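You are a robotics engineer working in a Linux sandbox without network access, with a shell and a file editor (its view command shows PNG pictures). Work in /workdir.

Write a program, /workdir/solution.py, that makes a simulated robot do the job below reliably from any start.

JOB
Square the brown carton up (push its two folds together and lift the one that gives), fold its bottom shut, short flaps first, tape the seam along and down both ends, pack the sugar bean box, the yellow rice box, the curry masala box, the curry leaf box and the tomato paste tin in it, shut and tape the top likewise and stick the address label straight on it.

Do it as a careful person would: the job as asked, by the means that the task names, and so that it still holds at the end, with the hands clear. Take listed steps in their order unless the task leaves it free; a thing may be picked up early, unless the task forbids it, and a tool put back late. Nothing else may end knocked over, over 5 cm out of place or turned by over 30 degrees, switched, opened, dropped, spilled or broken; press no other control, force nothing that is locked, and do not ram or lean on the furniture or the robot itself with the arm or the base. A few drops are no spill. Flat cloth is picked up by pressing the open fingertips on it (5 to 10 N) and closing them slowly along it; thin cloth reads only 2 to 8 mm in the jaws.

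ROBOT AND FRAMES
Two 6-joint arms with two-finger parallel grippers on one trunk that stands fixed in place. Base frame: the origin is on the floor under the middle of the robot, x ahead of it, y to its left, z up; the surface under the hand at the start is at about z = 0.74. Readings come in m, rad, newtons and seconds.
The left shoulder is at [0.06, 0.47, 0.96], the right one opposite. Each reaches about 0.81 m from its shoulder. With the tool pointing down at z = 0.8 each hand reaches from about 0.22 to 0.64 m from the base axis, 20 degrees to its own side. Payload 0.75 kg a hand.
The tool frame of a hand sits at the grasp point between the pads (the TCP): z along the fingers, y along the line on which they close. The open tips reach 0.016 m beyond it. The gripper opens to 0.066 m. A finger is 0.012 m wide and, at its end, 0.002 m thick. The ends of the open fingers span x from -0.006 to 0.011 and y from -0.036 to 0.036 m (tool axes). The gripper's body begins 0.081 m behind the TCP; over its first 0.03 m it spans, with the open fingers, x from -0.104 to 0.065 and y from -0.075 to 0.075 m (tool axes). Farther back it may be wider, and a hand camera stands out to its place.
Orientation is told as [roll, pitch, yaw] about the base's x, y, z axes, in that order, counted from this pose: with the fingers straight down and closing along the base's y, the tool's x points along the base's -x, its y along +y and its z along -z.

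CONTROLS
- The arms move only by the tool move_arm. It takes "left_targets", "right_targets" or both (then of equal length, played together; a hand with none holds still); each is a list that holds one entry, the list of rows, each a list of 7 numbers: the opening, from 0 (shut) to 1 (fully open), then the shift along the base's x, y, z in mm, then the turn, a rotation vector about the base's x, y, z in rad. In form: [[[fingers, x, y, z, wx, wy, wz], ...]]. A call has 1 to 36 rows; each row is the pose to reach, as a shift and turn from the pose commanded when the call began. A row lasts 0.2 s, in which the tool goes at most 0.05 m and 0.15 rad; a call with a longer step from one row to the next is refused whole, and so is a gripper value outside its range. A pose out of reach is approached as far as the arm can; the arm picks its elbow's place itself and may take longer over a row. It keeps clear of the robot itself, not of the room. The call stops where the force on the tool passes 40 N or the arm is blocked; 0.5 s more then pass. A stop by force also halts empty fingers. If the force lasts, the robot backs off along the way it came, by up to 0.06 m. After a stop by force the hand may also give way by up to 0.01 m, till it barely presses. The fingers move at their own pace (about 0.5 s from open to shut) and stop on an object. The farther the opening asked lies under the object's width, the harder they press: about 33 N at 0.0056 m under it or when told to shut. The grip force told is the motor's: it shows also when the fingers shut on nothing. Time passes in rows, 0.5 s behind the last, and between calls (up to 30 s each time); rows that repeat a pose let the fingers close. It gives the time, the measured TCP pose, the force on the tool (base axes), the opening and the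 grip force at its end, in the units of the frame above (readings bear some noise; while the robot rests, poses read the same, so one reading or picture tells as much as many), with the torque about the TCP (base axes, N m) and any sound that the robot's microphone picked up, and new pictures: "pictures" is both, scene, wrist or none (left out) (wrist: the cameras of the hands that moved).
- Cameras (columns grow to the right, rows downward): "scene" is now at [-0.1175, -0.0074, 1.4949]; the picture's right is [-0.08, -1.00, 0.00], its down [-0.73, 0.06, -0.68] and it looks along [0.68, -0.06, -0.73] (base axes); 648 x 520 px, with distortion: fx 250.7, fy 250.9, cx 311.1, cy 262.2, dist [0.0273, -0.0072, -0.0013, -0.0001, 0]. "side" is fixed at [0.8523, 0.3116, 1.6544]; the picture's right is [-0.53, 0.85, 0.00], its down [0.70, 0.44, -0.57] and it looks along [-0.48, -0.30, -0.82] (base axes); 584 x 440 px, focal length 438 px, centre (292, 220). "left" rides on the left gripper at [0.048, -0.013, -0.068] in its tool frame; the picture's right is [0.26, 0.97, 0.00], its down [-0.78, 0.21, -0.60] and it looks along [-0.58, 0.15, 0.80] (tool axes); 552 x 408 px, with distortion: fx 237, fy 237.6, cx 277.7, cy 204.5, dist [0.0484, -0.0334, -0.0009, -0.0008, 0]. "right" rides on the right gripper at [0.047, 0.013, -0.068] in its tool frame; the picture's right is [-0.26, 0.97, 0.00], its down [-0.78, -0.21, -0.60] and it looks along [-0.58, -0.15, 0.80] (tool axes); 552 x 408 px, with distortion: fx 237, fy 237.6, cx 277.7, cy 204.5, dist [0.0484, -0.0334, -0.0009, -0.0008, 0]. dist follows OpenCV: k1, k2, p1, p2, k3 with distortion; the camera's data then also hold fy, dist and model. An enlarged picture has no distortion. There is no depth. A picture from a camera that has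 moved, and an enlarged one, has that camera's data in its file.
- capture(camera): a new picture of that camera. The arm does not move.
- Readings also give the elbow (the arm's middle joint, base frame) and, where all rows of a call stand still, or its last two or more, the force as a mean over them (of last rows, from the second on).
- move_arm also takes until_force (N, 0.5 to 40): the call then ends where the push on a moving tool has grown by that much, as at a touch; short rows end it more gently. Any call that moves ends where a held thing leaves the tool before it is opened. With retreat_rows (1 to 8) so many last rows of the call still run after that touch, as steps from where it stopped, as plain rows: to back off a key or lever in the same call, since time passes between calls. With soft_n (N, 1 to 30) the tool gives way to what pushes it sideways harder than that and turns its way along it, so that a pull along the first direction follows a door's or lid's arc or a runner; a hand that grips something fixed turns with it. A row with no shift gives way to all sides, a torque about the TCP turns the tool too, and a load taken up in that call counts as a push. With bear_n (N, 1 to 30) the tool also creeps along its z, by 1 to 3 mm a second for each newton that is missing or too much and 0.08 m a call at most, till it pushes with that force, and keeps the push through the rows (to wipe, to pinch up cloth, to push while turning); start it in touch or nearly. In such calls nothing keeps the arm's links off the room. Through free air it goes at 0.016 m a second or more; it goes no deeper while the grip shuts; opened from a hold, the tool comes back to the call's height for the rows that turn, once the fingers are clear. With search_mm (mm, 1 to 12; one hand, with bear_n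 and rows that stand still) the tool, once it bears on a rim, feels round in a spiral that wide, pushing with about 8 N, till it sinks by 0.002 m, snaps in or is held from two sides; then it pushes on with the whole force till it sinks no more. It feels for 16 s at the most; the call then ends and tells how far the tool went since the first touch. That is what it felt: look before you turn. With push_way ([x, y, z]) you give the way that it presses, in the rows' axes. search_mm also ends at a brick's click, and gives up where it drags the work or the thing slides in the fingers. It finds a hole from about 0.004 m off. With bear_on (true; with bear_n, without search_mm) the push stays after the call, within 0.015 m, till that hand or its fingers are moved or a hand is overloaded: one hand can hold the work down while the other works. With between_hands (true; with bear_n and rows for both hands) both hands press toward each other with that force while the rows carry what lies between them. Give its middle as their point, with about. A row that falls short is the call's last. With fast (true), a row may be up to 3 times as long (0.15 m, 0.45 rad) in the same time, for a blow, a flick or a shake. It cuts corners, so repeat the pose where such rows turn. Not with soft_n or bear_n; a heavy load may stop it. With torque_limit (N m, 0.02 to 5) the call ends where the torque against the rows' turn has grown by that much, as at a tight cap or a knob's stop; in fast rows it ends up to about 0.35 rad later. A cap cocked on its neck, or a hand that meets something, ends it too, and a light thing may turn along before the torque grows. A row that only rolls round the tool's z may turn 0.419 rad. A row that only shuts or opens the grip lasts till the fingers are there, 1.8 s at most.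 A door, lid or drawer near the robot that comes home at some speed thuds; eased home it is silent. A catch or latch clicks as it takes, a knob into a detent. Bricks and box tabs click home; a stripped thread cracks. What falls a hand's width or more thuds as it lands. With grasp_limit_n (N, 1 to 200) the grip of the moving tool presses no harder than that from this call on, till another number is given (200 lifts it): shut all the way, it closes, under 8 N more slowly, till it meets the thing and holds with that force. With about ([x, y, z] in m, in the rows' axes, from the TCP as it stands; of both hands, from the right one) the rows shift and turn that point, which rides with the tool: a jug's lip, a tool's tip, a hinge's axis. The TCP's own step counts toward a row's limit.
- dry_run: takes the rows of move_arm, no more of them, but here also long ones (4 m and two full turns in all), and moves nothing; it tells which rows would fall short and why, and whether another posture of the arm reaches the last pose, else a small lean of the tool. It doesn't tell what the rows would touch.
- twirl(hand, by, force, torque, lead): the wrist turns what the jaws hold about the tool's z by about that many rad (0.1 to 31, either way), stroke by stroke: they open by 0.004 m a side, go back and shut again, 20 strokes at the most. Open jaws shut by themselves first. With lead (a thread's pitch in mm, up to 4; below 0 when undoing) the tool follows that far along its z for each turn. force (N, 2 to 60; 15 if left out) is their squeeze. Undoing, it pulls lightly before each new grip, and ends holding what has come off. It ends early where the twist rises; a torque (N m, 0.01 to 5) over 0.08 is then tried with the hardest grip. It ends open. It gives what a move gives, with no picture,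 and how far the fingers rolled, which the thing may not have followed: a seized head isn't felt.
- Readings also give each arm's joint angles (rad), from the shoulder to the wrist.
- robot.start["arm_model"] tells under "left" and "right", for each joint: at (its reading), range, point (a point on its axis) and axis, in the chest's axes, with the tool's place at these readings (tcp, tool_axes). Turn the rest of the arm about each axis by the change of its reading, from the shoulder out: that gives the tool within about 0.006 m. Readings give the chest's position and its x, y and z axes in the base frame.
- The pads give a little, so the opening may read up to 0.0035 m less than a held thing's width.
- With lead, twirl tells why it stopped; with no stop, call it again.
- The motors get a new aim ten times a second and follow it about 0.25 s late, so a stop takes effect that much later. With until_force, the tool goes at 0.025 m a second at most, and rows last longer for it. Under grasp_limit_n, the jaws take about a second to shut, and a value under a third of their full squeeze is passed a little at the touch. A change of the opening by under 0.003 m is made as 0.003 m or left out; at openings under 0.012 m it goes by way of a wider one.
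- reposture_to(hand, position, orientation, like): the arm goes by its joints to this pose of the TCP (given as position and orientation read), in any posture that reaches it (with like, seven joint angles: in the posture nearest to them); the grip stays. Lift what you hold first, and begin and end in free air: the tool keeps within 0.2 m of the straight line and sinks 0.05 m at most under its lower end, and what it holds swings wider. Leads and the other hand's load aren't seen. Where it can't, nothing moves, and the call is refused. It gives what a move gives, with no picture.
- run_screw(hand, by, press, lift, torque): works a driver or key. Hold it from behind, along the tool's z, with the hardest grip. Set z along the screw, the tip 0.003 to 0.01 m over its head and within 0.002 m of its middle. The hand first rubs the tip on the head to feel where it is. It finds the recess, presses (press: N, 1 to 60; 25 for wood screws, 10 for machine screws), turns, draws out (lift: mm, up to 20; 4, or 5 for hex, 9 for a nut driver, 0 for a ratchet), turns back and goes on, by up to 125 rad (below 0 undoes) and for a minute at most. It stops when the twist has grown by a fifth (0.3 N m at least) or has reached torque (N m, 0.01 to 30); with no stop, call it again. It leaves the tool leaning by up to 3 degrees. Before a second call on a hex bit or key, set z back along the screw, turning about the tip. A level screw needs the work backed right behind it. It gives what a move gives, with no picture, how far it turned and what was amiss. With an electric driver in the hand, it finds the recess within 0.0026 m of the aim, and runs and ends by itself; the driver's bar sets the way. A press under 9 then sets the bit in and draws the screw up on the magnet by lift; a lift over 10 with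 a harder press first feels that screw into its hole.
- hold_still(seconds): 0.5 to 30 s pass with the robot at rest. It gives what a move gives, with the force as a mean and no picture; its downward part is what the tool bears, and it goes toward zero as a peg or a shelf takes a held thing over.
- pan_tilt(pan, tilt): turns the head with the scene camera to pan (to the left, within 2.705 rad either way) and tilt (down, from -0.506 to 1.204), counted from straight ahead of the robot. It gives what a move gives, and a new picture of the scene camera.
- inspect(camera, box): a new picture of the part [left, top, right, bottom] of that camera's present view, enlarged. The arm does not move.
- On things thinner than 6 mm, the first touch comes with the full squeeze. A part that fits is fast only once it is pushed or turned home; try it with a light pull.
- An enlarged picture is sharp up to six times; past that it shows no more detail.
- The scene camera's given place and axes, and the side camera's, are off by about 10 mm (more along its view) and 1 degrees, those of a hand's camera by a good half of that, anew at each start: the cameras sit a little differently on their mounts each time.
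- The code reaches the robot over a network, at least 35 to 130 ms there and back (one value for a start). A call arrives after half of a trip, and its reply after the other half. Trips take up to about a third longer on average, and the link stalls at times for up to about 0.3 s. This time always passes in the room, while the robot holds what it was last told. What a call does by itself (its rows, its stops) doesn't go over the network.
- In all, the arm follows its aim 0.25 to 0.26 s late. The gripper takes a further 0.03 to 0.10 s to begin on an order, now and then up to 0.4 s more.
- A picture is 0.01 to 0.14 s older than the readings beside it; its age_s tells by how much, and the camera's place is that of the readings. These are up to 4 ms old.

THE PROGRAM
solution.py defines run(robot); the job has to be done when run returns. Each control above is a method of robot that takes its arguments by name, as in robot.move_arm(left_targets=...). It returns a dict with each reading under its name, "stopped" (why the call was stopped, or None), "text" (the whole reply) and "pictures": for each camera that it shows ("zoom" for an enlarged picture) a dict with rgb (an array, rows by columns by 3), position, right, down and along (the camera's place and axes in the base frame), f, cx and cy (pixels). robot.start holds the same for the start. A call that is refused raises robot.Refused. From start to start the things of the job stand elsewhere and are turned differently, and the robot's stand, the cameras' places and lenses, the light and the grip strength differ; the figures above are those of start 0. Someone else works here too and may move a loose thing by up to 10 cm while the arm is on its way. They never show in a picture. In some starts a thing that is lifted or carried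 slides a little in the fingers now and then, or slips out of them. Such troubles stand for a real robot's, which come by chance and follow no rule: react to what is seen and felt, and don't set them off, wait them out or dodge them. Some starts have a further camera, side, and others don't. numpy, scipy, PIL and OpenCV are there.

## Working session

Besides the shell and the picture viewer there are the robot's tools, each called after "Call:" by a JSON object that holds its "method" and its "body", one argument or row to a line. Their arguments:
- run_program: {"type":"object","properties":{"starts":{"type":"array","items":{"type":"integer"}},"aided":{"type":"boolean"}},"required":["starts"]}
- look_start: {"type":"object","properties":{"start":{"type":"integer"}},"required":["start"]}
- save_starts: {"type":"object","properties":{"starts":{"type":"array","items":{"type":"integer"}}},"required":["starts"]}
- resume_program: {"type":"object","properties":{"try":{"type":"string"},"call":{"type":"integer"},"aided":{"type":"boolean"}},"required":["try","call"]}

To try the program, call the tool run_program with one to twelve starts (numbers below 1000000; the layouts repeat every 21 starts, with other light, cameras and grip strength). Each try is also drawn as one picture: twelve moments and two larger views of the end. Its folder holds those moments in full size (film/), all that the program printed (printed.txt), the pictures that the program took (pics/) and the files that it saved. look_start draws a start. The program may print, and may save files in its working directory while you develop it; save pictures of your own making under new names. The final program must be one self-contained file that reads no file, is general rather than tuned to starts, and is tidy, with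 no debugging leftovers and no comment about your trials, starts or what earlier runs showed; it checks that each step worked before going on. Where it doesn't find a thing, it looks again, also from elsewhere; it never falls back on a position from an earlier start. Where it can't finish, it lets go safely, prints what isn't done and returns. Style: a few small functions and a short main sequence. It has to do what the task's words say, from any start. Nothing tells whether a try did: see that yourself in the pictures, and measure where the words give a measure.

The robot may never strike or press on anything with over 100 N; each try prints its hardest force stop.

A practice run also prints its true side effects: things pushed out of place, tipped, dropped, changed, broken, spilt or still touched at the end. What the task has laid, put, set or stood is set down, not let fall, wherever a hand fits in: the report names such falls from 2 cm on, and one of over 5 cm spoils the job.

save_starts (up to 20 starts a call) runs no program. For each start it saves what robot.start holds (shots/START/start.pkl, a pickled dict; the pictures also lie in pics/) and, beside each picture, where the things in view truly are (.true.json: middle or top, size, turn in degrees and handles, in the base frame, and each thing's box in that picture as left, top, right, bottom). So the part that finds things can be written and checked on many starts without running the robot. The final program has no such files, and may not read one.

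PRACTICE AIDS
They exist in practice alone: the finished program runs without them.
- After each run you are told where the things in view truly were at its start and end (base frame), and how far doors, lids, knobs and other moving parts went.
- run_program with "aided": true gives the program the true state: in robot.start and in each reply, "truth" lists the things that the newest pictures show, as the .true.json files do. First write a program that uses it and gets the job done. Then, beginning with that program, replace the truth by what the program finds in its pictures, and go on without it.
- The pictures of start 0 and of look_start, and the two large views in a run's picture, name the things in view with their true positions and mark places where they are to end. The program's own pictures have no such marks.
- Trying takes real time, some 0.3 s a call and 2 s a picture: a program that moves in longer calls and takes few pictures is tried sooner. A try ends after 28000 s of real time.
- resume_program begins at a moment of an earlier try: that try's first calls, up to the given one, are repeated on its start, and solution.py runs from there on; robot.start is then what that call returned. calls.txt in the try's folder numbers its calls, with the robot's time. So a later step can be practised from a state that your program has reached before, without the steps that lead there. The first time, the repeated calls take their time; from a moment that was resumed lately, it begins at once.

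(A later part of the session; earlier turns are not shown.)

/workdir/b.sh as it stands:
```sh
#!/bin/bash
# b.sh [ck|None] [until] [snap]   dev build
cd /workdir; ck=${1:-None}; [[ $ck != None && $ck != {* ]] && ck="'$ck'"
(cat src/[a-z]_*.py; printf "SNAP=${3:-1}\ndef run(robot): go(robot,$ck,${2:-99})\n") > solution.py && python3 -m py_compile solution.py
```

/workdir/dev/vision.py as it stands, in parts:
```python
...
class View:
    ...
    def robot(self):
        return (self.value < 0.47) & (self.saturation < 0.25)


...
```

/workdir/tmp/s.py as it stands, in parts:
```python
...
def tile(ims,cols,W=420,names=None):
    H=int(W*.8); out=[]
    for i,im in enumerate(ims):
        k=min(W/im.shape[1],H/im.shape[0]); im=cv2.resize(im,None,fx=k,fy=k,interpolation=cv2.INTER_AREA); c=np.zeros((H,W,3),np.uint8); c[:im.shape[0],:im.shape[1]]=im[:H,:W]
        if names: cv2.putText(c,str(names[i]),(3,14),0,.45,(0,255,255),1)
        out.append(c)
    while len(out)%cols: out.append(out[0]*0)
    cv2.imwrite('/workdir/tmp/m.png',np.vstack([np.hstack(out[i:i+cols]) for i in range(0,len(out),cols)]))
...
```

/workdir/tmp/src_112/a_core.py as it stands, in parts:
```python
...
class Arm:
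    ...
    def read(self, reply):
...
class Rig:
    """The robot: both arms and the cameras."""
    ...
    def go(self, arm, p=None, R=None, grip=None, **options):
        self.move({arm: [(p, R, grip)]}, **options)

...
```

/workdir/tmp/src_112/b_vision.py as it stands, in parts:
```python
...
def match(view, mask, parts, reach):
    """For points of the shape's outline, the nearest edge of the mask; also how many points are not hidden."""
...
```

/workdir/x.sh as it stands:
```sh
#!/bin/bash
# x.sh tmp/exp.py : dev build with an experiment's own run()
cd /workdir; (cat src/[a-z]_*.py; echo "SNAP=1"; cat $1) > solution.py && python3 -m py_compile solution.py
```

View /workdir/tmp/m.png

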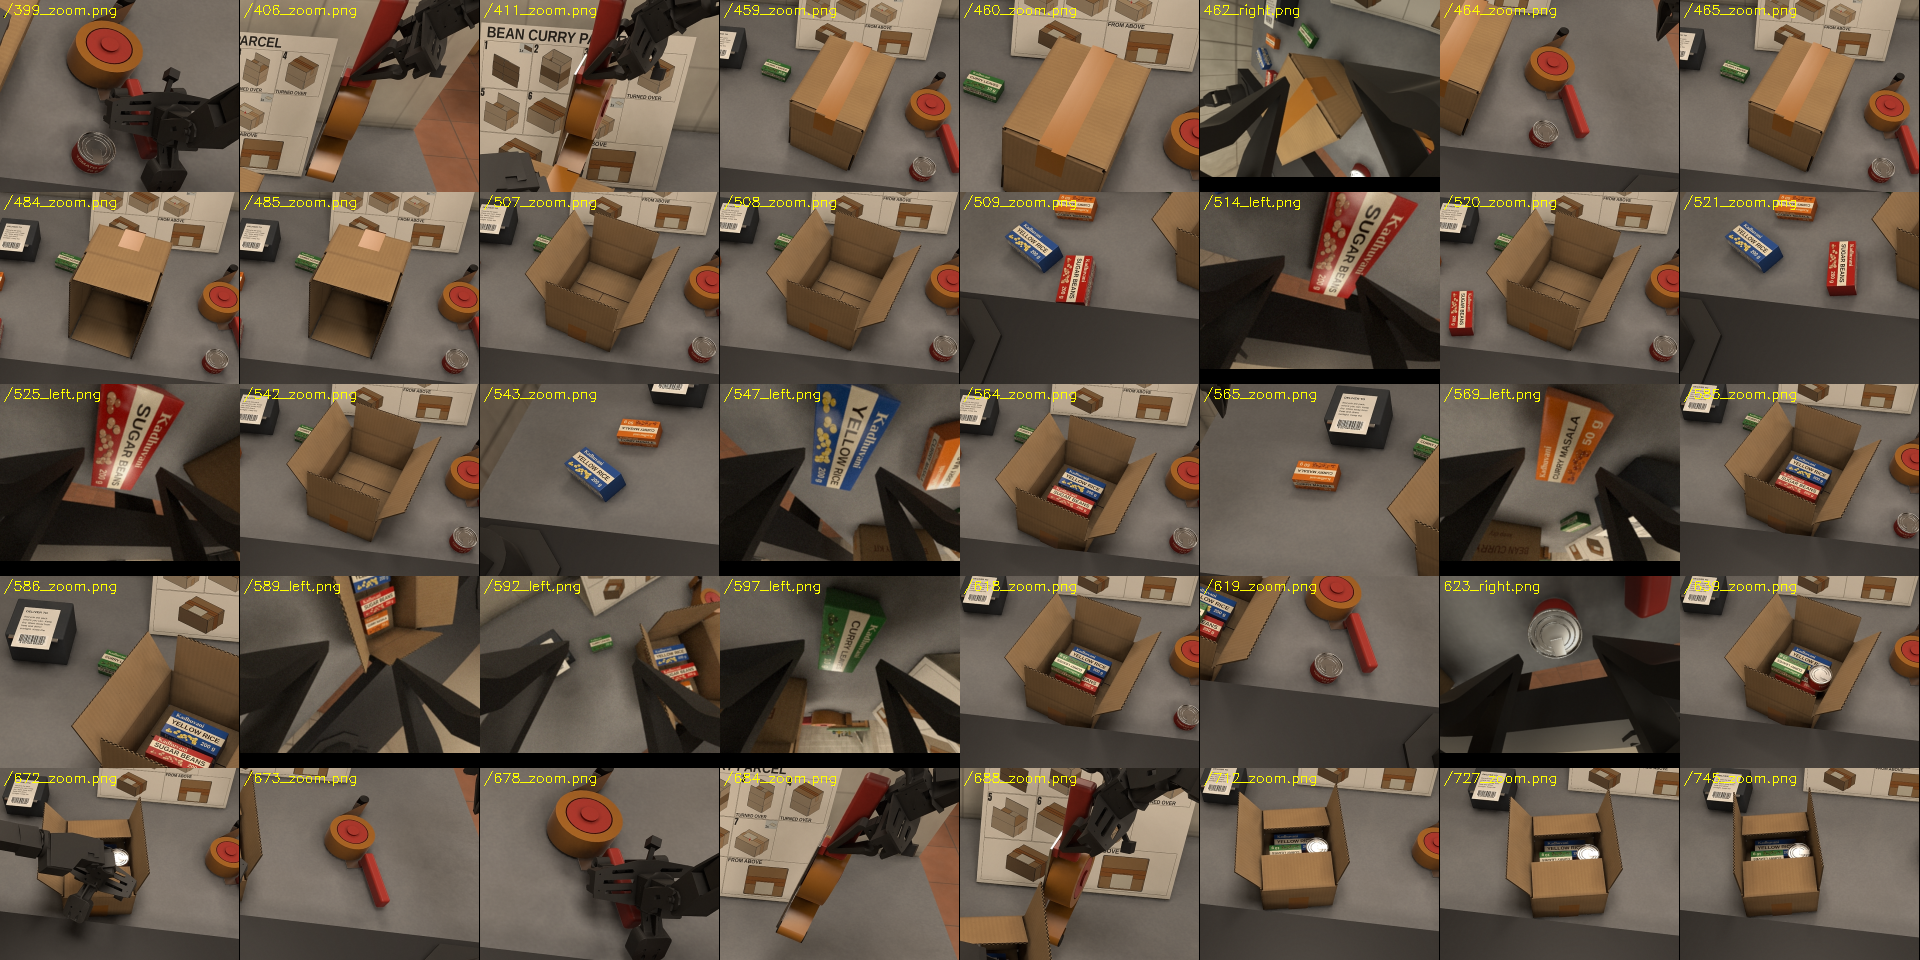

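```bash
cd /workdir; python3 - <<'E'
exec(open('/workdir/tmp/s.py').read())
out=[];names=[]
for n in (137,147):
    fs=sorted(glob.glob(f'runs/120_start{n}/pics/*.png'))
    k=[i for i,f in enumerate(fs) if f.endswith('right.png') and i>30 and fs[i-1].endswith('zoom.png') and fs[i-2].endswith('zoom.png') and int(fs[i-1][-12:-9])-int(fs[i-2][-12:-9])==1 and int(f[-13:-10])-int(fs[i-1][-12:-9])==2]
    for i in k[:3]:
        out+= [cv2.imread(fs[i-1]),cv2.imread(fs[i])]; names+=[f'{n} {fs[i-1][-12:]}',f'{n} {fs[i][-13:]}']
tile(out,4,470,names)
for n in range(136,148):
    fs=sorted(glob.glob(f'runs/120_start{n}/pics/*.png'))
    k=[f[-13:-10] for i,f in enumerate(fs) if f.endswith('right.png') and i>30 and fs[i-1].endswith('zoom.png') and fs[i-2].endswith('zoom.png') and int(fs[i-1][-12:-9])-int(fs[i-2][-12:-9])==1 and int(f[-13:-10])-int(fs[i-1][-12:-9])==2]
    print(n,k)
E
grep -n capture runs/120_start137/calls.txt | tail -12 | tr '\n' ';'
```

```text
136 ['298', '402', '711']
137 ['283', '371', '462']
138 ['298', '560']
139 ['427', '583']
140 ['281', '608']
141 ['316', '407', '705']
142 ['352', '649']
143 ['291', '423']
144 ['323', '583']
145 ['304', '587']
146 ['331', '593']
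147 ['329', '510']
61:61 70.2 s capture;244:244 377.9 s capture;326:326 535.8 s capture;412:412 696.1 s capture;461:461 790.3 s capture;472:472 809.3 s capture;493:493 848.6 s capture;514:514 885.2 s capture;533:533 922.3 s capture;536:536 931.0 s capture;541:541 943.6 s capture;566:566 989.9 s capture;
```

View /workdir/tmp/m.png

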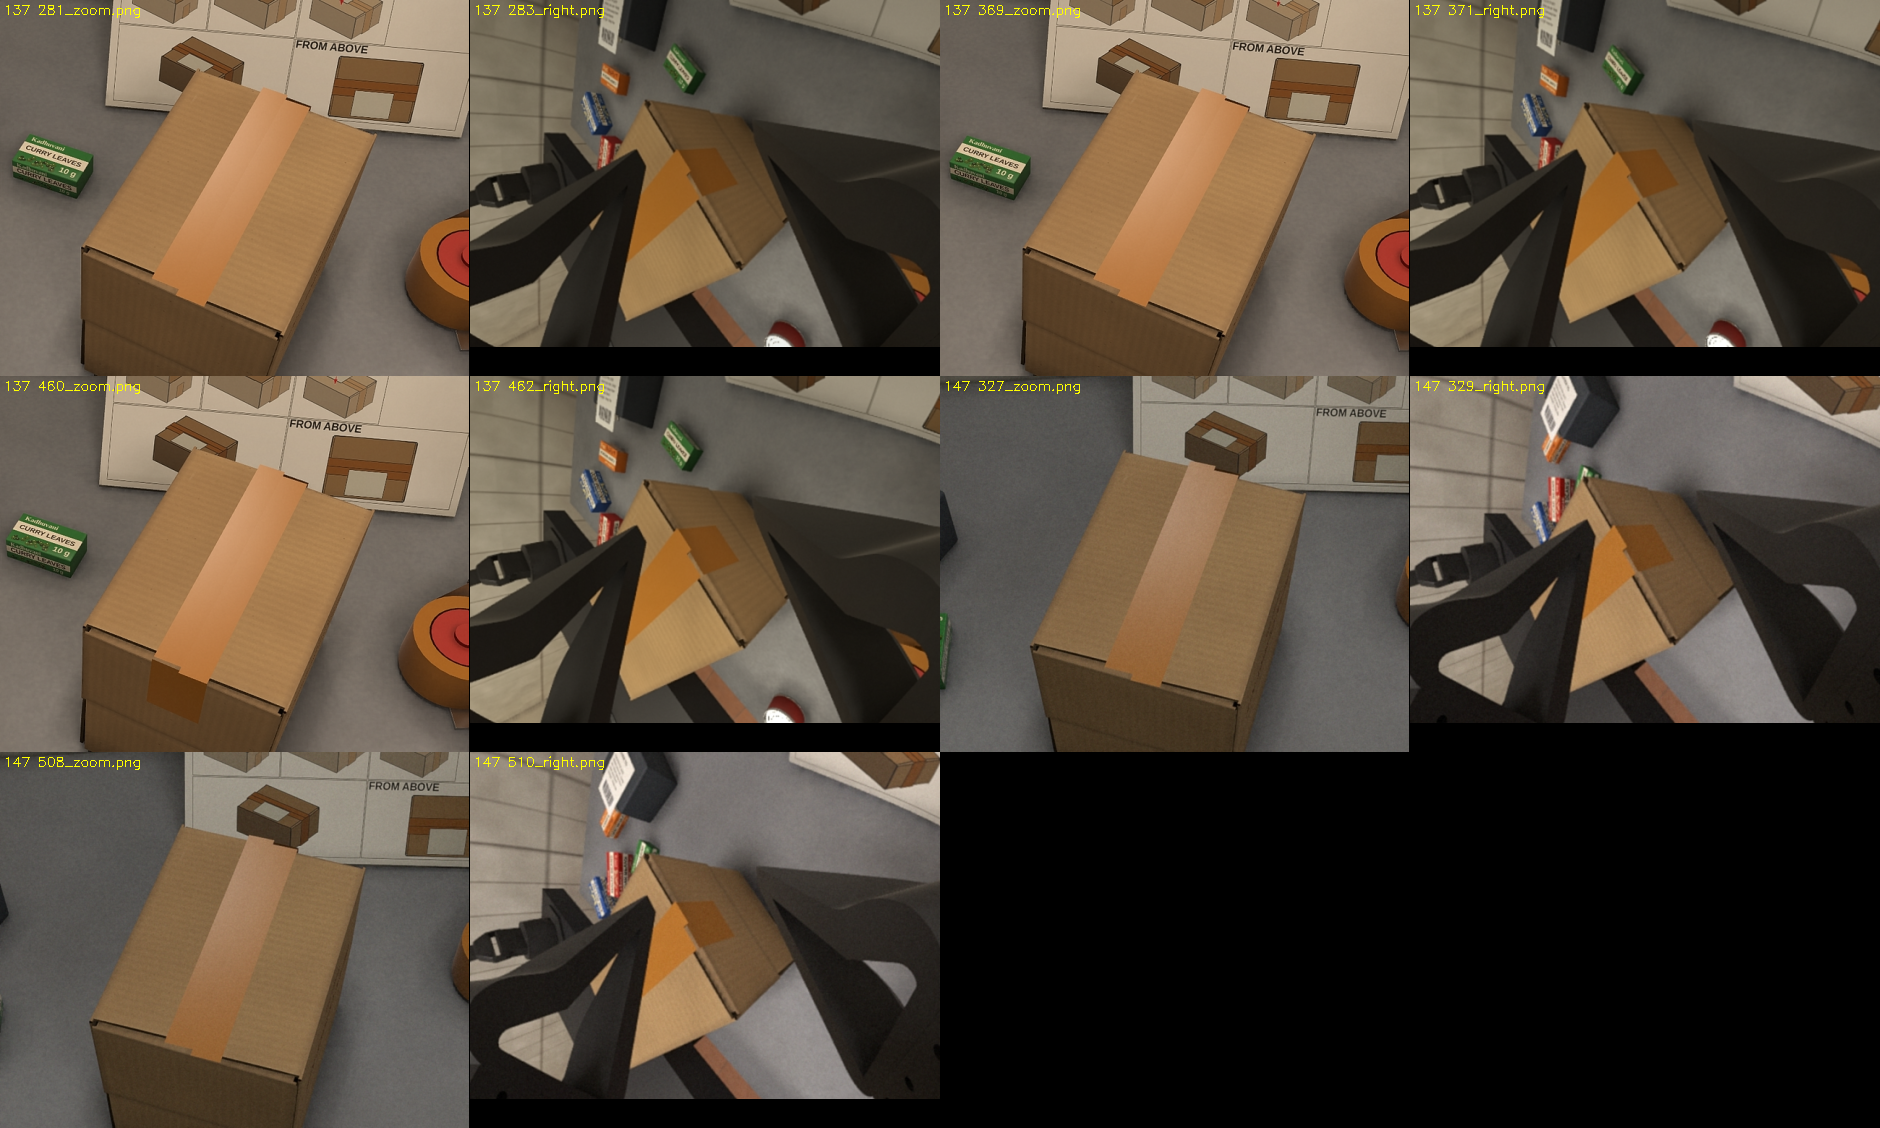

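```bash
cd /workdir; grep -c "does not run down" runs/10[0-9]_start*/log.txt | grep -v ":0"; ls -d runs/10[0-7]_start* | wc -l; echo; grep -n "" runs/113_start131/log.txt | sed -n '/checkpoint.*short bottom/,/checkpoint.*taping the bottom/p' | cut -c1-150 | grep -v "slack\|see \|gun l\|gun at\|pinch"; for n in 121 122 124 125 127 128 129 131 132 133 134 135; do echo -n "$n:$(wc -l < runs/112_start$n/calls.txt) "; done
```

```text
runs/107_start120/log.txt:1
runs/108_start120/log.txt:1
19

55:checkpoint 166 folding the short bottom flaps 234 cpu 11
57:[172]  l p[ 0.404 -0.014  0.951] dp[-1 -5 10] dR[-1.6 -0.1  0.2] f[ 6 -8  8] w0.0 q[0.8 0.7 1.1 0.7 1.2 1.8]
58:[172]  r p[ 0.375 -0.094  0.948] dp[3 3 7] dR[ 1.1 -0.7 -0.3] f[3 4 8] w0.0 q[0.8 0.2 1.9 0.6 0.5 2.2]
59:[173]  l p[ 0.403 -0.014  0.945] dp[-1 -5  9] dR[-1.6 -0.1  0.1] f[-4  0  6] w0.0 q[0.8 0.7 1.1 0.7 1.2 1.8]
60:[173]  r p[ 0.375 -0.094  0.946] dp[3 2 7] dR[ 1.  -0.6 -0.2] f[2 4 8] w0.0 q[0.8 0.2 1.9 0.6 0.5 2.2]
63:[183] hold l p[ 0.307 -0.028  0.945] dp[ 0 -4 17] dR[-1.8 -1.2 -0.1] f[-1 -2 20] w0.0649 q[ 1.2  0.6  1.1 -0.2  1.2 -2.2]
64:held [-5.2  2.2 -0.4] 0.41
68:gun [4.  1.  2.8] [-0.1 -2.3 -0.1] 0.39
69:gun [-0.2  0.  -0.8] [-0.   0.6 -0.1] 0.8
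71:  203 (-0.016, -0.04, 3.0) [-1.  0. -2.] [-10.  11.   0.]  [ 0.3  0.2 -0. ]
72:  204 (0.016, -0.04, 3.0, 0.004) [-20.  -3.  -1.] [-12.   9.   0.] r [ 0.6 -2.2 -0.1]
74:  206 (0.016, -0.012, 3.0, 0.004) [-19.  -2.  -0.] [ 2. -9. -9.] r [ 0.5 -2.  -0.1]
76:  208 (0.013, -0.003, 4.0) [-10.  -2.   4.] [-3.  0. -6.]  [ 0.1 -1.2 -0.4]
77:  209 (0.007, 0.018, 8.0) [ 1. -0.  2.] [-1.  1. -7.]  [ 0.3  0.3 -0.2]
78:  210 (0.018, -0.011, 10.0, -0.006, 3.3) [-6. -3. 18.] [-7.  7.  7.] r [-1.6 -1.5 -0.1]
79:  211 (0.08, -0.011, 10.0, -0.006, 3.3) [-6. -1. 18.] [-5.  8.  6.] rr [-1.8 -1.2 -0. ]
81:  216 (0.08, -0.011, 10.0, -0.006, 3.3) [-4. -1. 18.] [-2.  5.  3.]  [-1.8 -1.1 -0.3]
82:  217 (0.16, -0.011, 15.0, -0.006, 3.3) [-6. -0. 17.] [-2.  5.  3.] rr [-1.9 -1.   0.1]
83:  218 (0.24, -0.011, 25.0, -0.006, 2.5) [-16.  -3.  15.] [-2. -5.  4.] rr [-0.8 -2.5  0.4]
85:[221] pin l p[ 0.43  -0.01   0.946] dp[-4 -9 30] dR[-3.2 -0.3  0.4] f[ 1 -1 25] w0.066 q[0.8 0.7 0.9 0.3 1.2 2. ]
87:  223 (0.256, -0.002, 25.0) [1. 2. 3.] [ 1.  9. -2.] r [-0.5  0.3 -0.6]
89:  225 (0.27, -0.004, 30.0) [1. 3. 1.] [-3. -7. -7.]  [-0.5  0.5 -0.7]
90:  226 (0.274, -0.008, 45.0) [2. 2. 2.] [-4. -7. -5.]  [-1.   0.6 -1. ]
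91:  227 (0.266, -0.016, 58.0) [ 1. -2. -3.] [-2. -3. -3.]  [-0.2  0.2 -0.8]
93:  229 (0.248, -0.016, 58.0) [ 6.  2. -3.] [ 7.  7. -5.]  [-0.9  1.  -0.5]
94:  230 (0.226, -0.018, 58.0) [18.  4. -7.] [12.  8. -4.]  [-1.8  2.5 -0.1]
96:  232 (0.226, -0.035, 58.0) [17.  4. -5.] [ 8.  1. -2.]  [-1.9  2.5  0.1]
97:  233 (0.226, -0.058, 57.0) [17.  6. -5.] [ 7. -0. -1.]  [-2.   2.1  0. ]
98:  234 (0.228, -0.058, 50.0) [14.  4. -5.] [ 9.  8. -5.]  [-1.8  2.2 -0.8]
99:[235]  text: ['heard: snap']
100:  235 (0.231, -0.058, 44.0) [13.  6. -2.] [ 7.  2. -6.]  [-1.7  1.7 -0.3]
101:  236 (0.234, -0.058, 38.0) [12.  8.  3.] [ 6.  0. -6.]  [-1.6  1.7 -0.5]
102:  237 (0.238, -0.058, 32.0) [11. 10.  7.] [ 5.  2. -6.]  [-1.8  1.4 -0.4]
103:[237] pinned l p[ 0.431 -0.011  0.946] dp[-4 -9 30] dR[-3.4 -0.4  0.5] f[-3  3 22] w0.0658 q[0.8 0.7 0.9 0.3 1.2 2. ]
105:  239 (0.29, -0.045, 35.0) [3. 3. 3.] [-4. -6. -7.]  [-0.7  0.6 -0.8]
106:  240 (0.31, 0.03, 50.0) [2. 1. 2.] [-6. -8. -7.]  [-0.9  0.7 -0.6]
108:[250] down r p[ 0.389 -0.424  0.766] dp[1 1 4] dR[-0.4 -1.1  0.2] f[ 5 -3 -1] w0.022 q[-0.2  0.5  2.6 -0.9 -0.9 -2.9]
110:shut 1.85
111:tape 1 [0.09, -0.01, 0.01, 0.0, -0.0, -0.01, -0.01]
112:tape -1 [0.3, 0.28, 0.28, 0.21, 0.01, -0.0, -0.0]
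113:[259] TROUBLE the tape does not run down both ends tape_shut:1721 check_tape:1688
114:[259]  l p[0.331 0.42  1.049] dp[ 1  0 -1] dR[0.2 0.1 0.2] f[1 0 0] w0.0658 q[ 0.2 -0.3  1.9 -0.   1.5  0.2]
115:[259]  r p[ 0.335 -0.418  1.048] dp[ 5  2 -2] dR[ 0.2  0.1 -0.2] f[4 2 2] w0.0528 q[ 0.2 -0.3  1.9  0.   1.5  0.2]
117:[268]  l p[ 0.404 -0.013  0.942] dp[ 2 -1  2] dR[-0.7  0.6 -0.1] f[ 4 -3  8] w0.0 q[0.8 0.7 1.1 0.7 1.2 1.8]
118:[268]  r p[ 0.373 -0.099  0.943] dp[2 2 3] dR[ 0.4 -0.2 -0.1] f[ 1  1 12] w0.0 q[0.7 0.2 1.9 0.6 0.5 2.2]
119:[269]  l p[ 0.404 -0.013  0.942] dp[ 2 -1  2] dR[-0.7  0.6 -0.1] f[ 3 -3  8] w0.0 q[0.8 0.7 1.1 0.7 1.2 1.8]
120:[269]  r p[ 0.373 -0.099  0.943] dp[2 2 3] dR[ 0.7 -0.2 -0.3] f[ 0  2 12] w0.0 q[0.7 0.2 1.9 0.6 0.5 2.2]
122:[278] hold l p[ 0.305 -0.03   0.945] dp[-1 -3 17] dR[-1.6 -0.9 -0. ] f[-2 -2 21] w0.066 q[ 1.2  0.6  1.1 -0.2  1.2 -2.2]
123:held [-1.4 -2.7  0. ] 0.5
127:gun [4.6 0.9 2.4] [-0.  -1.8 -0.1] 0.38
128:gun [ 0.4  0.  -0.4] [ 0.   0.6 -0. ] 0.75
129:  297 (-0.016, -0.04, 3.0) [-0. -2. -7.] [-10.  11.  -0.]  [0.9 0.4 0.1]
130:  298 (0.016, -0.04, 3.0, 0.004) [-20.  -4.  -6.] [-14.   8.  -1.] r [ 1.  -2.1  0.1]
131:  299 (0.016, -0.012, 3.0, 0.004) [-20.  -4.  -2.] [  4.  -9. -10.] r [ 0.8 -2.3  0.2]
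133:  301 (0.012, -0.001, 4.0) [-13.  -7.  -1.] [-3.  0. -6.]  [ 0.8 -1.1 -0.1]
134:  302 (0.007, 0.019, 8.0) [-1. -4. -3.] [-1.  0. -8.]  [ 0.7  0.  -0.1]
135:  303 (0.018, -0.011, 10.0, -0.006, 3.3) [-10.  -4.  17.] [-8.  7.  9.] r [-1.5 -1.9 -0.3]
136:  304 (0.08, -0.011, 10.0, -0.006, 3.3) [-9. -3. 17.] [-6.  8.  9.] r [-1.6 -1.9 -0.1]
138:  309 (0.08, -0.011, 10.0, -0.006, 3.3) [-7. -4. 18.] [-2.  3.  5.]  [-1.6 -1.7 -0. ]
139:  310 (0.16, -0.011, 15.0, -0.006, 3.3) [-11.  -0.  17.] [-3.  5.  6.] rr [-2.  -1.8  0.2]
140:  311 (0.24, -0.011, 25.0, -0.006, 2.5) [-13.  -2.  15.] [-1.  1.  7.] rr [-1.1 -2.1  0.5]
142:[314] pin l p[ 0.431 -0.011  0.947] dp[-4 -8 30] dR[-3.1 -0.4  0.3] f[ 1 -2 25] w0.066 q[0.8 0.7 0.9 0.3 1.2 2. ]
143:  315 (0.256, -0.002, 25.0) [-2.  2.  3.] [ 1.  7. -0.] r [-0.4 -0.4 -0.3]
144:  316 (0.27, -0.004, 30.0) [-0.  2.  3.] [-2. -6. -7.]  [-0.4  0.1 -0.7]
145:  317 (0.274, -0.008, 45.0) [0. 3. 3.] [-4. -6. -5.]  [-0.8  0.2 -0.7]
146:  318 (0.266, -0.016, 58.0) [-1. -1. -2.] [-0.  1. -3.]  [-0.3 -0.  -0.8]
147:  319 (0.248, -0.016, 58.0) [ 5.  2. -3.] [ 8.  8. -4.]  [-0.5  0.6 -0.1]
148:  320 (0.226, -0.018, 58.0) [16.  4. -7.] [11.  6. -4.] r [-1.5  2.   0. ]
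149:  321 (0.226, -0.035, 58.0) [15.  5. -6.] [ 7.  0. -1.] r [-1.7  2.   0.1]
150:  322 (0.226, -0.058, 57.0) [15.  5. -4.] [ 7.  1. -2.]  [-1.6  1.6  0. ]
151:  323 (0.228, -0.058, 50.0) [12.  3. -6.] [ 8.  7. -5.]  [-1.1  1.7 -0.6]
152:  324 (0.231, -0.058, 44.0) [11.  7. -1.] [ 7.  3. -6.]  [-1.4  0.9  0.1]
153:  325 (0.234, -0.058, 38.0) [11.  8.  3.] [ 6.  1. -6.]  [-1.6  1.3 -0.3]
154:  326 (0.238, -0.058, 32.0) [11.  8.  5.] [ 5.  1. -5.]  [-1.6  1.1 -0.2]
155:[326] pinned l p[ 0.43  -0.013  0.947] dp[-4 -9 30] dR[-3.4 -0.7  0.5] f[-1  0 24] w0.066 q[0.8 0.7 0.9 0.3 1.2 2. ]
156:  327 (0.29, -0.045, 35.0) [1. 2. 4.] [-5. -6. -6.]  [-0.2 -0.1 -0.7]
157:[328]  text: ['heard: snap']
158:  328 (0.31, 0.03, 50.0) [1. 1. 2.] [-6. -7. -6.]  [-0.5  0.4 -0.7]
160:[339] down r p[ 0.39  -0.426  0.765] dp[2 1 4] dR[-0.7 -1.   0.4] f[ 4 -1 -2] w0.022 q[-0.2  0.5  2.6 -0.9 -0.9 -2.9]
162:shut 1.82
163:tape 1 [0.21, 0.31, 0.31, 0.27, 0.26, 0.24, 0.17]
164:tape -1 [0.29, 0.28, 0.28, 0.28, 0.27, 0.17, 0.01]
165:checkpoint 348 shutting and taping the bottom 550 cpu 17
121:688 122:636 124:567 125:595 127:537 128:385 129:548 131:648 132:541 133:567 134:539 135:619 
```

```bash
cd /workdir; cat > tmp/passes.py <<'E'
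import re,glob,sys
rows=[]
for f in sorted(glob.glob('runs/*/log.txt'),key=lambda f:int(f.split('/')[1][:3])):
    if int(f.split('/')[1][:3])<int(sys.argv[1]): continue
    cur=None; stage='B'
    for l in open(f):
        if 'checkpoint' in l and 'packing' in l: stage='T'
        m=re.match(r'\s+(\d+) \((.*?)\) \[(.*?)\] \[(.*?)\] (r*)',l)
        if m:
            pt=tuple(float(a) for a in m[2].split(',')); lag=[float(a) for a in m[3].split()]; F=[float(a) for a in m[4].split()]
            if pt[0]==0.24: cur=dict(f=f.split('/')[1],stage=stage,pts=[]); rows.append(cur)
            if cur is not None and 'end' not in cur: cur['pts'].append((pt,lag,F,m[5]))
        elif cur is not None and l.startswith('tape 1 ') and 'end' not in cur:
            cur['end']=eval(l[7:]); 
for r in rows:
    if 'end' not in r: continue
    P={p[0][:2]:p for p in r['pts']}
    def s(k):
        if k not in P: return '-'
        p=P[k]; return f'{1000*k[0]+p[1][0]:.0f},{p[1][1]:.0f},{1000*k[1]+p[1][2]:.0f}{p[3]}'
    ok=r['end'][2]>.08
    if len(sys.argv)>2 and ok and sys.argv[2]=='bad': continue
    print(r['f'][:3]+r['f'][9:].rjust(4),r['stage'],'ok ' if ok else 'BAD',*[s(k).ljust(12) for k in ((.24,-.011),(.256,-.002),(.27,-.004),(.248,-.016),(.226,-.018),(.226,-.035))],r['end'][0])
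E
python3 tmp/passes.py 104; echo; python3 tmp/passes.py 85 bad; python3 tmp/passes.py 85 | wc -l; grep -n "ROUND_NEAR_EDGE =" -A2 tmp/src_102/e_tape.py tmp/src_106/e_tape.py | cut -c1-190
```

```text
107 130 B ok  224,0,6rr    255,5,5r     271,6,-1     255,7,-17    237,6,-20    237,8,-38r   0.29
107 130 T ok  229,3,5rr    256,0,3      269,0,-4     254,2,-17    243,3,-23r   243,4,-40rr  0.29
107 118 B ok  225,-3,5rr   255,1,5r     269,1,-3     254,1,-15    241,3,-20r   239,4,-38r   0.41
107 118 T ok  228,2,4rr    257,2,3      270,-0,-6    252,-0,-17   239,2,-22    239,2,-41r   0.3
107 113 B ok  227,-0,4rr   256,3,1r     271,0,-6     253,1,-25    238,3,-31r   237,3,-44    0.33
107 113 T ok  232,2,4rrr   257,0,0      272,-0,-4    251,-0,-19   238,3,-23    237,2,-41r   0.23
107 120 B BAD 227,-3,2rr   259,2,1r     271,0,-6     250,1,-14    220,1,-17    218,1,-38    0.04
107 120 B ok  225,-4,3rr   255,1,3r     271,-2,-7    257,2,-19    242,2,-23r   241,3,-44r   0.3
107 120 T ok  230,4,4rrr   256,2,1      271,1,-8     254,1,-16    242,2,-21r   240,1,-44r   0.35
107 114 B ok  230,3,9rr    258,4,6      273,3,0      254,2,-17    244,5,-23r   243,4,-37r   0.26
107 114 T ok  231,2,10rr   254,-0,3     270,-0,1     251,-1,-27   241,-1,-32r  241,3,-36    0.3
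107 119 B ok  229,1,6rr    257,3,3r     270,2,-2     257,3,-16    242,3,-21r   241,4,-40r   0.31
107 119 T ok  230,2,4rr    258,2,2      272,1,-5     251,1,-16    238,2,-21    237,2,-42r   0.31
107 115 B ok  229,-3,5rr   260,1,2      272,-4,-7    252,0,-19    238,3,-25    237,2,-41r   0.09
107 123 B ok  229,0,6rr    256,4,4      272,1,-4     254,1,-20    240,3,-25    239,3,-41r   0.23
107 123 T ok  231,4,6rr    259,1,-1     272,2,-4     249,-2,-24   242,0,-29r   241,2,-41r   0.22
107 126 B ok  225,-4,6rr   252,-1,6r    270,-1,-2    254,-1,-18   232,-1,-23   228,-2,-38r  0.27
107 126 T ok  229,1,6rrr   257,1,4      271,-1,-3    253,0,-17    242,2,-21r   241,1,-37r   0.3
107 117 B ok  227,-1,5rr   257,2,4r     271,-1,-4    254,1,-18    242,2,-23r   240,2,-44r   0.39
107 117 T ok  230,4,6rr    259,3,2      271,0,-6     250,-1,-17   239,2,-22    238,1,-40r   0.3
107 112 B ok  230,-0,5rr   257,3,3r     272,-0,-8    255,1,-19    240,3,-23    239,3,-44r   0.27
107 112 T ok  231,4,4rrr   258,3,1      271,3,-4     252,2,-16    239,4,-22    239,3,-43r   0.26
107 116 B ok  225,-3,6rr   255,-1,2r    271,-7,-10   253,-3,-21   237,-0,-28   236,0,-44r   0.39
107 116 T ok  233,2,7rr    258,-2,2     272,1,-1     251,-2,-20   243,1,-24r   243,2,-39r   0.23
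108 120 B BAD 225,-6,4rr   255,-1,6     271,-4,-9    251,-3,-17   218,-2,-20   216,-3,-40   0.03
108 120 B ok  227,-1,5rr   253,0,6r     273,1,-4     258,0,-19    242,1,-24r   241,1,-44r   0.29
113 128 B ok  228,-1,6rr   259,0,4r     272,1,-5     255,-1,-21   243,1,-27    241,-1,-42r  0.3
113 128 T ok  234,4,6rr    258,0,1      273,1,-5     252,0,-24    244,3,-26r   243,3,-41r   0.28
113 131 B BAD 224,-3,4rr   257,2,1r     271,3,-3     254,2,-19    244,4,-25    243,4,-40    0.09
113 131 B ok  227,-2,4rr   254,2,1r     270,2,-1     253,2,-19    242,4,-25r   241,5,-41r   0.21
113 131 T ok  234,2,2rr    257,-0,-6    271,1,-2     248,-2,-23   238,1,-27    237,2,-41r   0.22

092  92 B BAD 229,2,2rr    257,2,2      273,6,0      252,5,-13    243,8,-19    242,9,-37    0.1
096 103 B BAD 232,-2,5rr   258,2,3      273,1,0      258,0,-23    244,2,-28    243,3,-40    0.09
107 120 B BAD 227,-3,2rr   259,2,1r     271,0,-6     250,1,-14    220,1,-17    218,1,-38    0.04
108 120 B BAD 225,-6,4rr   255,-1,6     271,-4,-9    251,-3,-17   218,-2,-20   216,-3,-40   0.03
113 131 B BAD 224,-3,4rr   257,2,1r     271,3,-3     254,2,-19    244,4,-25    243,4,-40    0.09
99
tmp/src_102/e_tape.py:13:ROUND_NEAR_EDGE = [(0.256, -0.002, 25), (0.27, -0.004, 30), (0.274, -0.008, 45), (0.266, -0.016, 58), (0.248, -0.016, 58)]
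tmp/src_102/e_tape.py-14-ON_NEAR_WALL = [(0.226, -0.018, 58), (0.226, -0.035, 58), (0.226, -0.058, 57),
tmp/src_102/e_tape.py-15-                (0.228, -0.058, 50), (0.231, -0.058, 44), (0.234, -0.058, 38), (0.238, -0.058, 32)]
--
tmp/src_106/e_tape.py:13:ROUND_NEAR_EDGE = [(0.256, -0.002, 25), (0.27, -0.004, 30), (0.274, -0.008, 45), (0.266, -0.016, 58), (0.248, -0.016, 58)]
tmp/src_106/e_tape.py-14-ON_NEAR_WALL = [(0.226, -0.018, 58), (0.226, -0.035, 58), (0.226, -0.058, 57),
tmp/src_106/e_tape.py-15-                (0.228, -0.058, 50), (0.231, -0.058, 44), (0.234, -0.058, 38), (0.238, -0.058, 32)]
```

```bash
cd /workdir; ./b.sh None 5 0; tail -1 solution.py; sed -i 's/^def run(robot): go(robot,None,5)/STEPS=tuple((n,s,1 if k==5 else t) for k,(n,s,t) in enumerate(STEPS))\ndef run(robot): go(robot,None,5)/' solution.py; tail -2 solution.py; ls runs/120_start147/pics | grep side; ls runs/120_start137/pics | grep side;  ls runs/113_start131/pics | grep side
```

```text
def run(robot): go(robot,None,5)
STEPS=tuple((n,s,1 if k==5 else t) for k,(n,s,t) in enumerate(STEPS))
def run(robot): go(robot,None,5)
000_side.json
000_side.png
000_side.json
000_side.png
000_side.json
000_side.png
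```

Call:
{"method": "resume_program", "body": {
  "try": "120_start147",
  "call": 0,
  "aided": true
}}

```text
refused: call: 1 to 460 in that try
```

Call:
{"method": "resume_program", "body": {
  "try": "120_start137",
  "call": 0,
  "aided": true
}}

```text
refused: call: 1 to 703 in that try
```

```bash
cd /workdir; cat > tmp/exp.py <<'E'
SNAP=0
STEPS=tuple((n,s,1 if k==5 else t) for k,(n,s,t) in enumerate(STEPS))
def run(robot):
    robot.start['pictures']={c:robot.capture(camera=c)['pictures'][c] for c in ('scene','left','right')}
    Rig.n=4
    go(robot,None,5)
E
./x.sh tmp/exp.py; head -3 runs/120_start147/calls.txt
```

```text
1 1.4 s reposture_to
2 3.2 s reposture_to
3 3.3 s inspect
```

Call:
{"method": "resume_program", "body": {
  "try": "120_start147",
  "call": 1,
  "aided": true
}}

```text
start 147: the program ran to its end; ended at 469 s after 291 calls; force stops 0; side effects: none; picture: runs/121_start147/film.png
truly, at the start (base frame, m): brown carton middle [0.35, -0.03, 0.742], turned -81.0 degrees; sugar bean box middle [0.329, 0.158, 0.761], turned 20.0 degrees; brown carton inside top [0.306, -0.037, 0.828], turned -81.0 degrees; yellow rice box middle [0.282, 0.334, 0.761], turned -127.0 degrees; curry masala box middle [0.521, 0.071, 0.755], turned 15.0 degrees; curry leaf box middle [0.45, 0.199, 0.754], turned -3.0 degrees; tomato paste tin middle [0.252, -0.398, 0.759], turned -117.0 degrees; address label middle [0.581, 0.266, 0.815], turned -123.0 degrees; brown carton left bottom flap middle [0.255, -0.01, 0.749], turned to 0.0 degrees (shut 90.0, open 0.0); brown carton front bottom flap middle [0.257, -0.045, 0.742], turned to 0.0 degrees (shut 90.0, open 0.0); brown carton left wall middle [0.344, 0.005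, 0.749], turned to 2.0 degrees (shut 90.0, open 0.0); brown carton back bottom flap middle [0.285, -0.213, 0.752], turned to 0.0 degrees (shut 90.0, open 0.0); label feeder middle [0.603, 0.251, 0.777], turned -123.0 degrees; brown carton left top flap middle [0.433, 0.02, 0.749], turned to 0.0 degrees (shut 90.0, open 0.0); brown carton back wall middle [0.378, -0.197, 0.752], turned to 178.0 degrees (shut 90.0, open 0.0); brown carton front top flap middle [0.442, -0.014, 0.742], turned to 0.0 degrees (shut 90.0, open 0.0)
truly, at the end (base frame, m): brown carton middle [0.354, -0.142, 0.876], turned -21.0 degrees; sugar bean box middle [0.378, 0.274, 0.761], turned 20.0 degrees; brown carton inside top [0.385, -0.062, 0.921], turned -21.0 degrees; yellow rice box middle [0.282, 0.334, 0.761], turned -127.0 degrees; curry masala box middle [0.499, 0.355, 0.755], turned -30.0 degrees; curry leaf box middle [0.45, 0.199, 0.754], turned -3.0 degrees; tomato paste tin middle [0.252, -0.398, 0.759], turned -117.0 degrees; address label middle [0.581, 0.266, 0.815], turned -123.0 degrees; red tape gun middle [0.436, -0.388, 0.769], turned 17.0 degrees; brown carton front bottom flap middle [0.369, -0.102, 0.927], turned to 90.0 degrees (shut 90.0, open 0.0); brown carton right bottom flap middle [0.462, -0.09, 0.919], turned to 95.6 degrees (shut 90.0, open 0.0); brown carton front top flap middle [0.354, -0.141, 0.783], turned to 1.5 degrees (shut 90.0, open 0.0); brown carton right wall middle [0.502, -0.107, 0.876], turned to 87.7 degrees (shut 90.0, open 0.0); brown carton left bottom flap middle [0.314, -0.035, 0.923], turned to 90.7 degrees (shut 90.0, open 0.0); label feeder middle [0.603, 0.251, 0.777], turned -123.0 degrees; brown carton back bottom flap middle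 [0.407, -0.023, 0.927], turned to 90.4 degrees (shut 90.0, open 0.0)
truly, parts that move: brown carton left bottom flap turns from 90 (shut) to 0 (open) degrees: 0 at the start, -2.3 to 145.2 on the way, 90.7 at the end; brown carton front bottom flap turns from 90 (shut) to 0 (open) degrees: 0 at the start, -1.5 to 90.3 on the way, 90 at the end; brown carton left wall turns from 90 (shut) to 0 (open) degrees: 2 at the start, 2 to 135 on the way, 87.7 at the end; brown carton back bottom flap turns from 90 (shut) to 0 (open) degrees: 0 at the start, -1.5 to 90.4 on the way, 90.4 at the end; brown carton left top flap turns from 90 (shut) to 0 (open) degrees: 0 at the start, 0 to 0 on the way, 0 at the end; brown carton back wall turns from 90 (shut) to 0 (open) degrees: 178 at the start, 45 to 178 on the way, 92.3 at the end; brown carton front top flap turns from 90 (shut) to 0 (open) degrees: 0 at the start, -0.1 to 1.8 on the way, 1.5 at the end; brown carton back top flap turns from 90 (shut) to 0 (open) degrees: 0 at the start, -4.9 to 1.5 on the way, -4 at the end
```

Call:
{"method": "resume_program", "body": {
  "try": "120_start137",
  "call": 1,
  "aided": true
}}

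```text
start 137: the program ran to its end; ended at 377 s after 247 calls; force stops 0; side effects: none; picture: runs/122_start137/film.png
truly, at the start (base frame, m): brown carton middle [0.376, 0.075, 0.742], turned -90.0 degrees; sugar bean box middle [0.261, 0.299, 0.761], turned -174.0 degrees; brown carton inside top [0.331, 0.075, 0.828], turned -90.0 degrees; yellow rice box middle [0.339, 0.416, 0.761], turned -121.0 degrees; curry masala box middle [0.463, 0.358, 0.755], turned 91.0 degrees; curry leaf box middle [0.564, 0.127, 0.754], turned -107.0 degrees; tomato paste tin middle [0.271, -0.285, 0.759], turned -90.0 degrees; address label middle [0.591, 0.3, 0.815], turned -90.0 degrees; brown carton back wall middle [0.376, -0.095, 0.752], turned to 178.0 degrees (shut 90.0, open 0.0); brown carton back bottom flap middle [0.282, -0.095, 0.752], turned to 0.0 degrees (shut 90.0, open 0.0); brown carton back top flap middle [0.47, -0.095, 0.752], turned to 0.0 degrees (shut 90.0, open 0.0); brown carton front bottom flap middle [0.282, 0.075, 0.742], turned to 0.0 degrees (shut 90.0, open 0.0); brown carton left wall middle [0.376, 0.11, 0.749], turned to 2.0 degrees (shut 90.0, open 0.0); brown carton left bottom flap middle [0.286, 0.11, 0.749], turned to 0.0 degrees (shut 90.0, open 0.0); brown carton front top flap middle [0.47, 0.075, 0.742], turned to 0.0 degrees (shut 90.0, open 0.0); brown carton left top flap middle [0.466, 0.11, 0.749], turned to 0.0 degrees (shut 90.0, open 0.0)
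truly, at the end (base frame, m): brown carton middle [0.361, -0.135, 0.876], turned -19.0 degrees; sugar bean box middle [0.261, 0.299, 0.761], turned -174.0 degrees; brown carton inside top [0.39, -0.054, 0.921], turned -19.0 degrees; yellow rice box middle [0.339, 0.416, 0.761], turned -121.0 degrees; curry masala box middle [0.463, 0.358, 0.755], turned 91.0 degrees; curry leaf box middle [0.564, 0.127, 0.754], turned -107.0 degrees; tomato paste tin middle [0.271, -0.285, 0.759], turned -90.0 degrees; address label middle [0.591, 0.3, 0.815], turned -90.0 degrees; red tape gun middle [0.419, -0.329, 0.769], turned 9.0 degrees; brown carton front bottom flap middle [0.375, -0.095, 0.927], turned to 90.0 degrees (shut 90.0, open 0.0); brown carton right bottom flap middle [0.468, -0.08, 0.923], turned to 90.0 degrees (shut 90.0, open 0.0); brown carton front top flap middle [0.361, -0.135, 0.783], turned to 1.1 degrees (shut 90.0, open 0.0); brown carton right wall middle [0.508, -0.095, 0.876], turned to 87.7 degrees (shut 90.0, open 0.0); brown carton left bottom flap middle [0.318, -0.03, 0.922], turned to 91.7 degrees (shut 90.0, open 0.0); label feeder middle [0.617, 0.3, 0.777], turned -90.0 degrees; brown carton back bottom flap middle [0.411, -0.015, 0.927], turned to 90.3 degrees (shut 90.0, open 0.0)
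truly, parts that move: brown carton back wall turns from 90 (shut) to 0 (open) degrees: 178 at the start, 45 to 178 on the way, 92.3 at the end; brown carton back bottom flap turns from 90 (shut) to 0 (open) degrees: 0 at the start, -1.5 to 90.3 on the way, 90.3 at the end; brown carton back top flap turns from 90 (shut) to 0 (open) degrees: 0 at the start, -5 to 1.3 on the way, -4.7 at the end; brown carton front bottom flap turns from 90 (shut) to 0 (open) degrees: 0 at the start, -1.4 to 90 on the way, 90 at the end; brown carton left wall turns from 90 (shut) to 0 (open) degrees: 2 at the start, 2 to 135 on the way, 87.7 at the end; brown carton left bottom flap turns from 90 (shut) to 0 (open) degrees: 0 at the start, -3.1 to 151.5 on the way, 91.7 at the end; brown carton front top flap turns from 90 (shut) to 0 (open) degrees: 0 at the start, 0 to 2.6 on the way, 1.1 at the end; brown carton left top flap turns from 90 (shut) to 0 (open) degrees: 0 at the start, 0 to 0 on the way, 0 at the end
```

```bash
cd /workdir; for r in 121_start147 122_start137; do echo == $r; sed -n '/checkpoint.*short bottom/,$p' runs/$r/log.txt | cut -c1-130 | grep -v "slack\|see \|gun l\|gun at\|pinch\|^\[[0-9]*\]  [lr] p\|fbf=" | sed -n '1,3p;/^ *[0-9]* (0.24, /,$p' ; done
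```

```text
== 121_start147
checkpoint 207 folding the short bottom flaps 313 cpu 12
[224] hold l p[ 0.315 -0.029  0.943] dp[ 2 -2 15] dR[-1.4 -0.9  0.1] f[ 0 -3 18] w0.0655 q[ 1.2  0.6  1.1 -0.2  1.2 -2.3]
held [0.6 0.1 0.1] 0.51
  258 (0.24, -0.011, 25.0, -0.006, 2.5) [-12.  -3.  17.] [-2. -3.  5.] rr [-1.3 -2.3  1. ]
[260] pin l p[ 0.437 -0.014  0.945] dp[-5 -8 29] dR[-3.1 -0.2  0.4] f[ 2 -2 27] w0.0661 q[0.8 0.8 0.8 0.3 1.3 2. ]
  261 (0.256, -0.002, 25.0) [1. 1. 2.] [ 1.  6. -1.] r [-0.4 -0.   0. ]
  262 (0.27, -0.004, 30.0) [1. 0. 2.] [-3. -8. -8.]  [-0.5  0.4 -0.1]
  263 (0.274, -0.008, 45.0) [2. 2. 2.] [-3. -4. -5.]  [-0.8  0.6 -0.1]
  264 (0.266, -0.016, 58.0) [ 1. -2. -2.] [-1. -1. -2.]  [-0.1  0.6 -0.1]
  265 (0.248, -0.016, 58.0) [  6.  -1. -11.] [ 7.  8. -4.]  [0.5 0.4 0.2]
  266 (0.226, -0.018, 58.0) [ 16.   1. -14.] [11.  8. -4.] r [-0.3  1.8  0.5]
  267 (0.226, -0.035, 58.0) [15.  2. -4.] [ 7.  0. -1.] r [-1.2  2.1  0.5]
  268 (0.226, -0.058, 57.0) [15.  2. -4.] [ 7.  0. -2.]  [-1.5  2.   0.4]
  269 (0.228, -0.058, 50.0) [ 12.   3. -10.] [ 9.  8. -4.]  [-0.5  0.9  0.5]
  270 (0.231, -0.058, 44.0) [14.  4. -6.] [ 7.  3. -5.]  [-0.6  0.6  0.9]
  271 (0.234, -0.058, 38.0) [17.  6. -4.] [ 6.  1. -4.]  [-0.9  1.2  0.7]
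  272 (0.238, -0.058, 32.0) [18.  7. -0.] [ 7.  3. -4.]  [-1.3  1.5  0.4]
[272] pinned l p[ 0.437 -0.014  0.945] dp[-5 -8 29] dR[-3.2 -0.5  0.5] f[-8  8 17] w0.0661 q[0.8 0.8 0.8 0.3 1.3 2. ]
  273 (0.29, -0.045, 35.0) [-0. -0.  1.] [-4. -7. -7.]  [-0.2  0.1 -0. ]
[274]  text: ['heard: snap']
  274 (0.31, 0.03, 50.0) [ 1. -0.  2.] [-6. -8. -7.]  [-0.4  0.2 -0.2]
[283] gun [[0.437, -0.388, 0.771], 18.0, 4]
[283] down r p[ 0.403 -0.413  0.761] dp[2 0 2] dR[-0.2 -0.7  0.2] f[ 6 -1  0] w0.0221 q[-0.   0.5  2.6 -0.5 -0.9 -3. ]
shut 1.82
tape 1 [0.27, 0.32, 0.34, 0.31, 0.31, 0.33, 0.06]
tape -1 [0.3, 0.26, 0.28, 0.27, 0.25, 0.24, -0.0]
checkpoint 292 shutting and taping the bottom 469 cpu 15
DONE
== 122_start137
checkpoint 162 folding the short bottom flaps 219 cpu 9
[179] hold l p[ 0.311 -0.029  0.943] dp[ 0 -3 15] dR[-1.3 -1.2  0.3] f[-2 -2 21] w0.0654 q[ 1.2  0.6  1.1 -0.2  1.2 -2.2]
held [-3.3  0.  -0. ] 0.48
  212 (0.24, -0.011, 25.0, -0.006, 2.5) [-14.  -1.  17.] [-2. -2.  7.] rr [-1.3 -2.7  1. ]
[215] pin l p[ 0.434 -0.01   0.945] dp[-6 -7 28] dR[-2.8 -0.4  0.2] f[ 0  0 26] w0.0661 q[0.8 0.8 0.9 0.3 1.2 2. ]
  216 (0.256, -0.002, 25.0) [2. 3. 5.] [ 0.  6. -2.] r [-0.9  0.1  0. ]
  217 (0.27, -0.004, 30.0) [-1.  0.  3.] [-2. -6. -6.]  [-0.   0.3 -0.4]
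  218 (0.274, -0.008, 45.0) [0. 1. 2.] [-4. -7. -6.]  [-0.6  0.3 -0.6]
  219 (0.266, -0.016, 58.0) [ 0. -0. -0.] [ 0.  0. -2.]  [-0.2  0.3 -0.2]
  220 (0.248, -0.016, 58.0) [ 9.  3. -2.] [ 8.  7. -5.]  [-0.7  1.3  0.1]
  221 (0.226, -0.018, 58.0) [18.  5. -6.] [11.  7. -3.] r [-1.4  2.5  0.4]
  222 (0.226, -0.035, 58.0) [17.  5. -5.] [ 6.  0. -1.] r [-1.4  2.2  0.5]
  223 (0.226, -0.058, 57.0) [16.  4. -5.] [ 7.  1. -1.]  [-1.3  2.3  0.4]
  224 (0.228, -0.058, 50.0) [13.  4. -3.] [ 8.  5. -6.]  [-1.2  1.6 -0.1]
  225 (0.231, -0.058, 44.0) [12.  5.  2.] [ 5. -0. -5.]  [-1.1  1.1  0.3]
  226 (0.234, -0.058, 38.0) [13.  7.  5.] [ 6. -0. -5.]  [-1.5  1.3  0.3]
  227 (0.238, -0.058, 32.0) [13. 10.  7.] [ 6.  3. -3.]  [-2.   1.5  0.3]
[227] pinned l p[ 0.434 -0.011  0.945] dp[-6 -9 29] dR[-3.2 -0.5  0.4] f[-2  1 23] w0.0661 q[0.8 0.7 0.9 0.3 1.2 2. ]
  228 (0.29, -0.045, 35.0) [0. 3. 2.] [-4. -6. -4.]  [-0.5  0.2 -0.6]
[229]  text: ['heard: snap']
  229 (0.31, 0.03, 50.0) [2. 1. 1.] [-3. -5. -6.]  [-0.5  0.6 -0.7]
[239] gun [[0.419, -0.329, 0.77], 10.0, 1]
[239] down r p[ 0.37  -0.356  0.769] dp[-2  0 -1] dR[-0.2  0.1  0.2] f[ 3  0 -7] w0.0217 q[ 0.5  0.4  2.7 -2.8  0.8 -0. ]
shut 1.8
tape 1 [0.25, 0.32, 0.31, 0.3, 0.29, 0.29, 0.04]
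tape -1 [0.28, 0.28, 0.28, 0.28, 0.08, -0.01, -0.0]
checkpoint 248 shutting and taping the bottom 377 cpu 12
DONE
```

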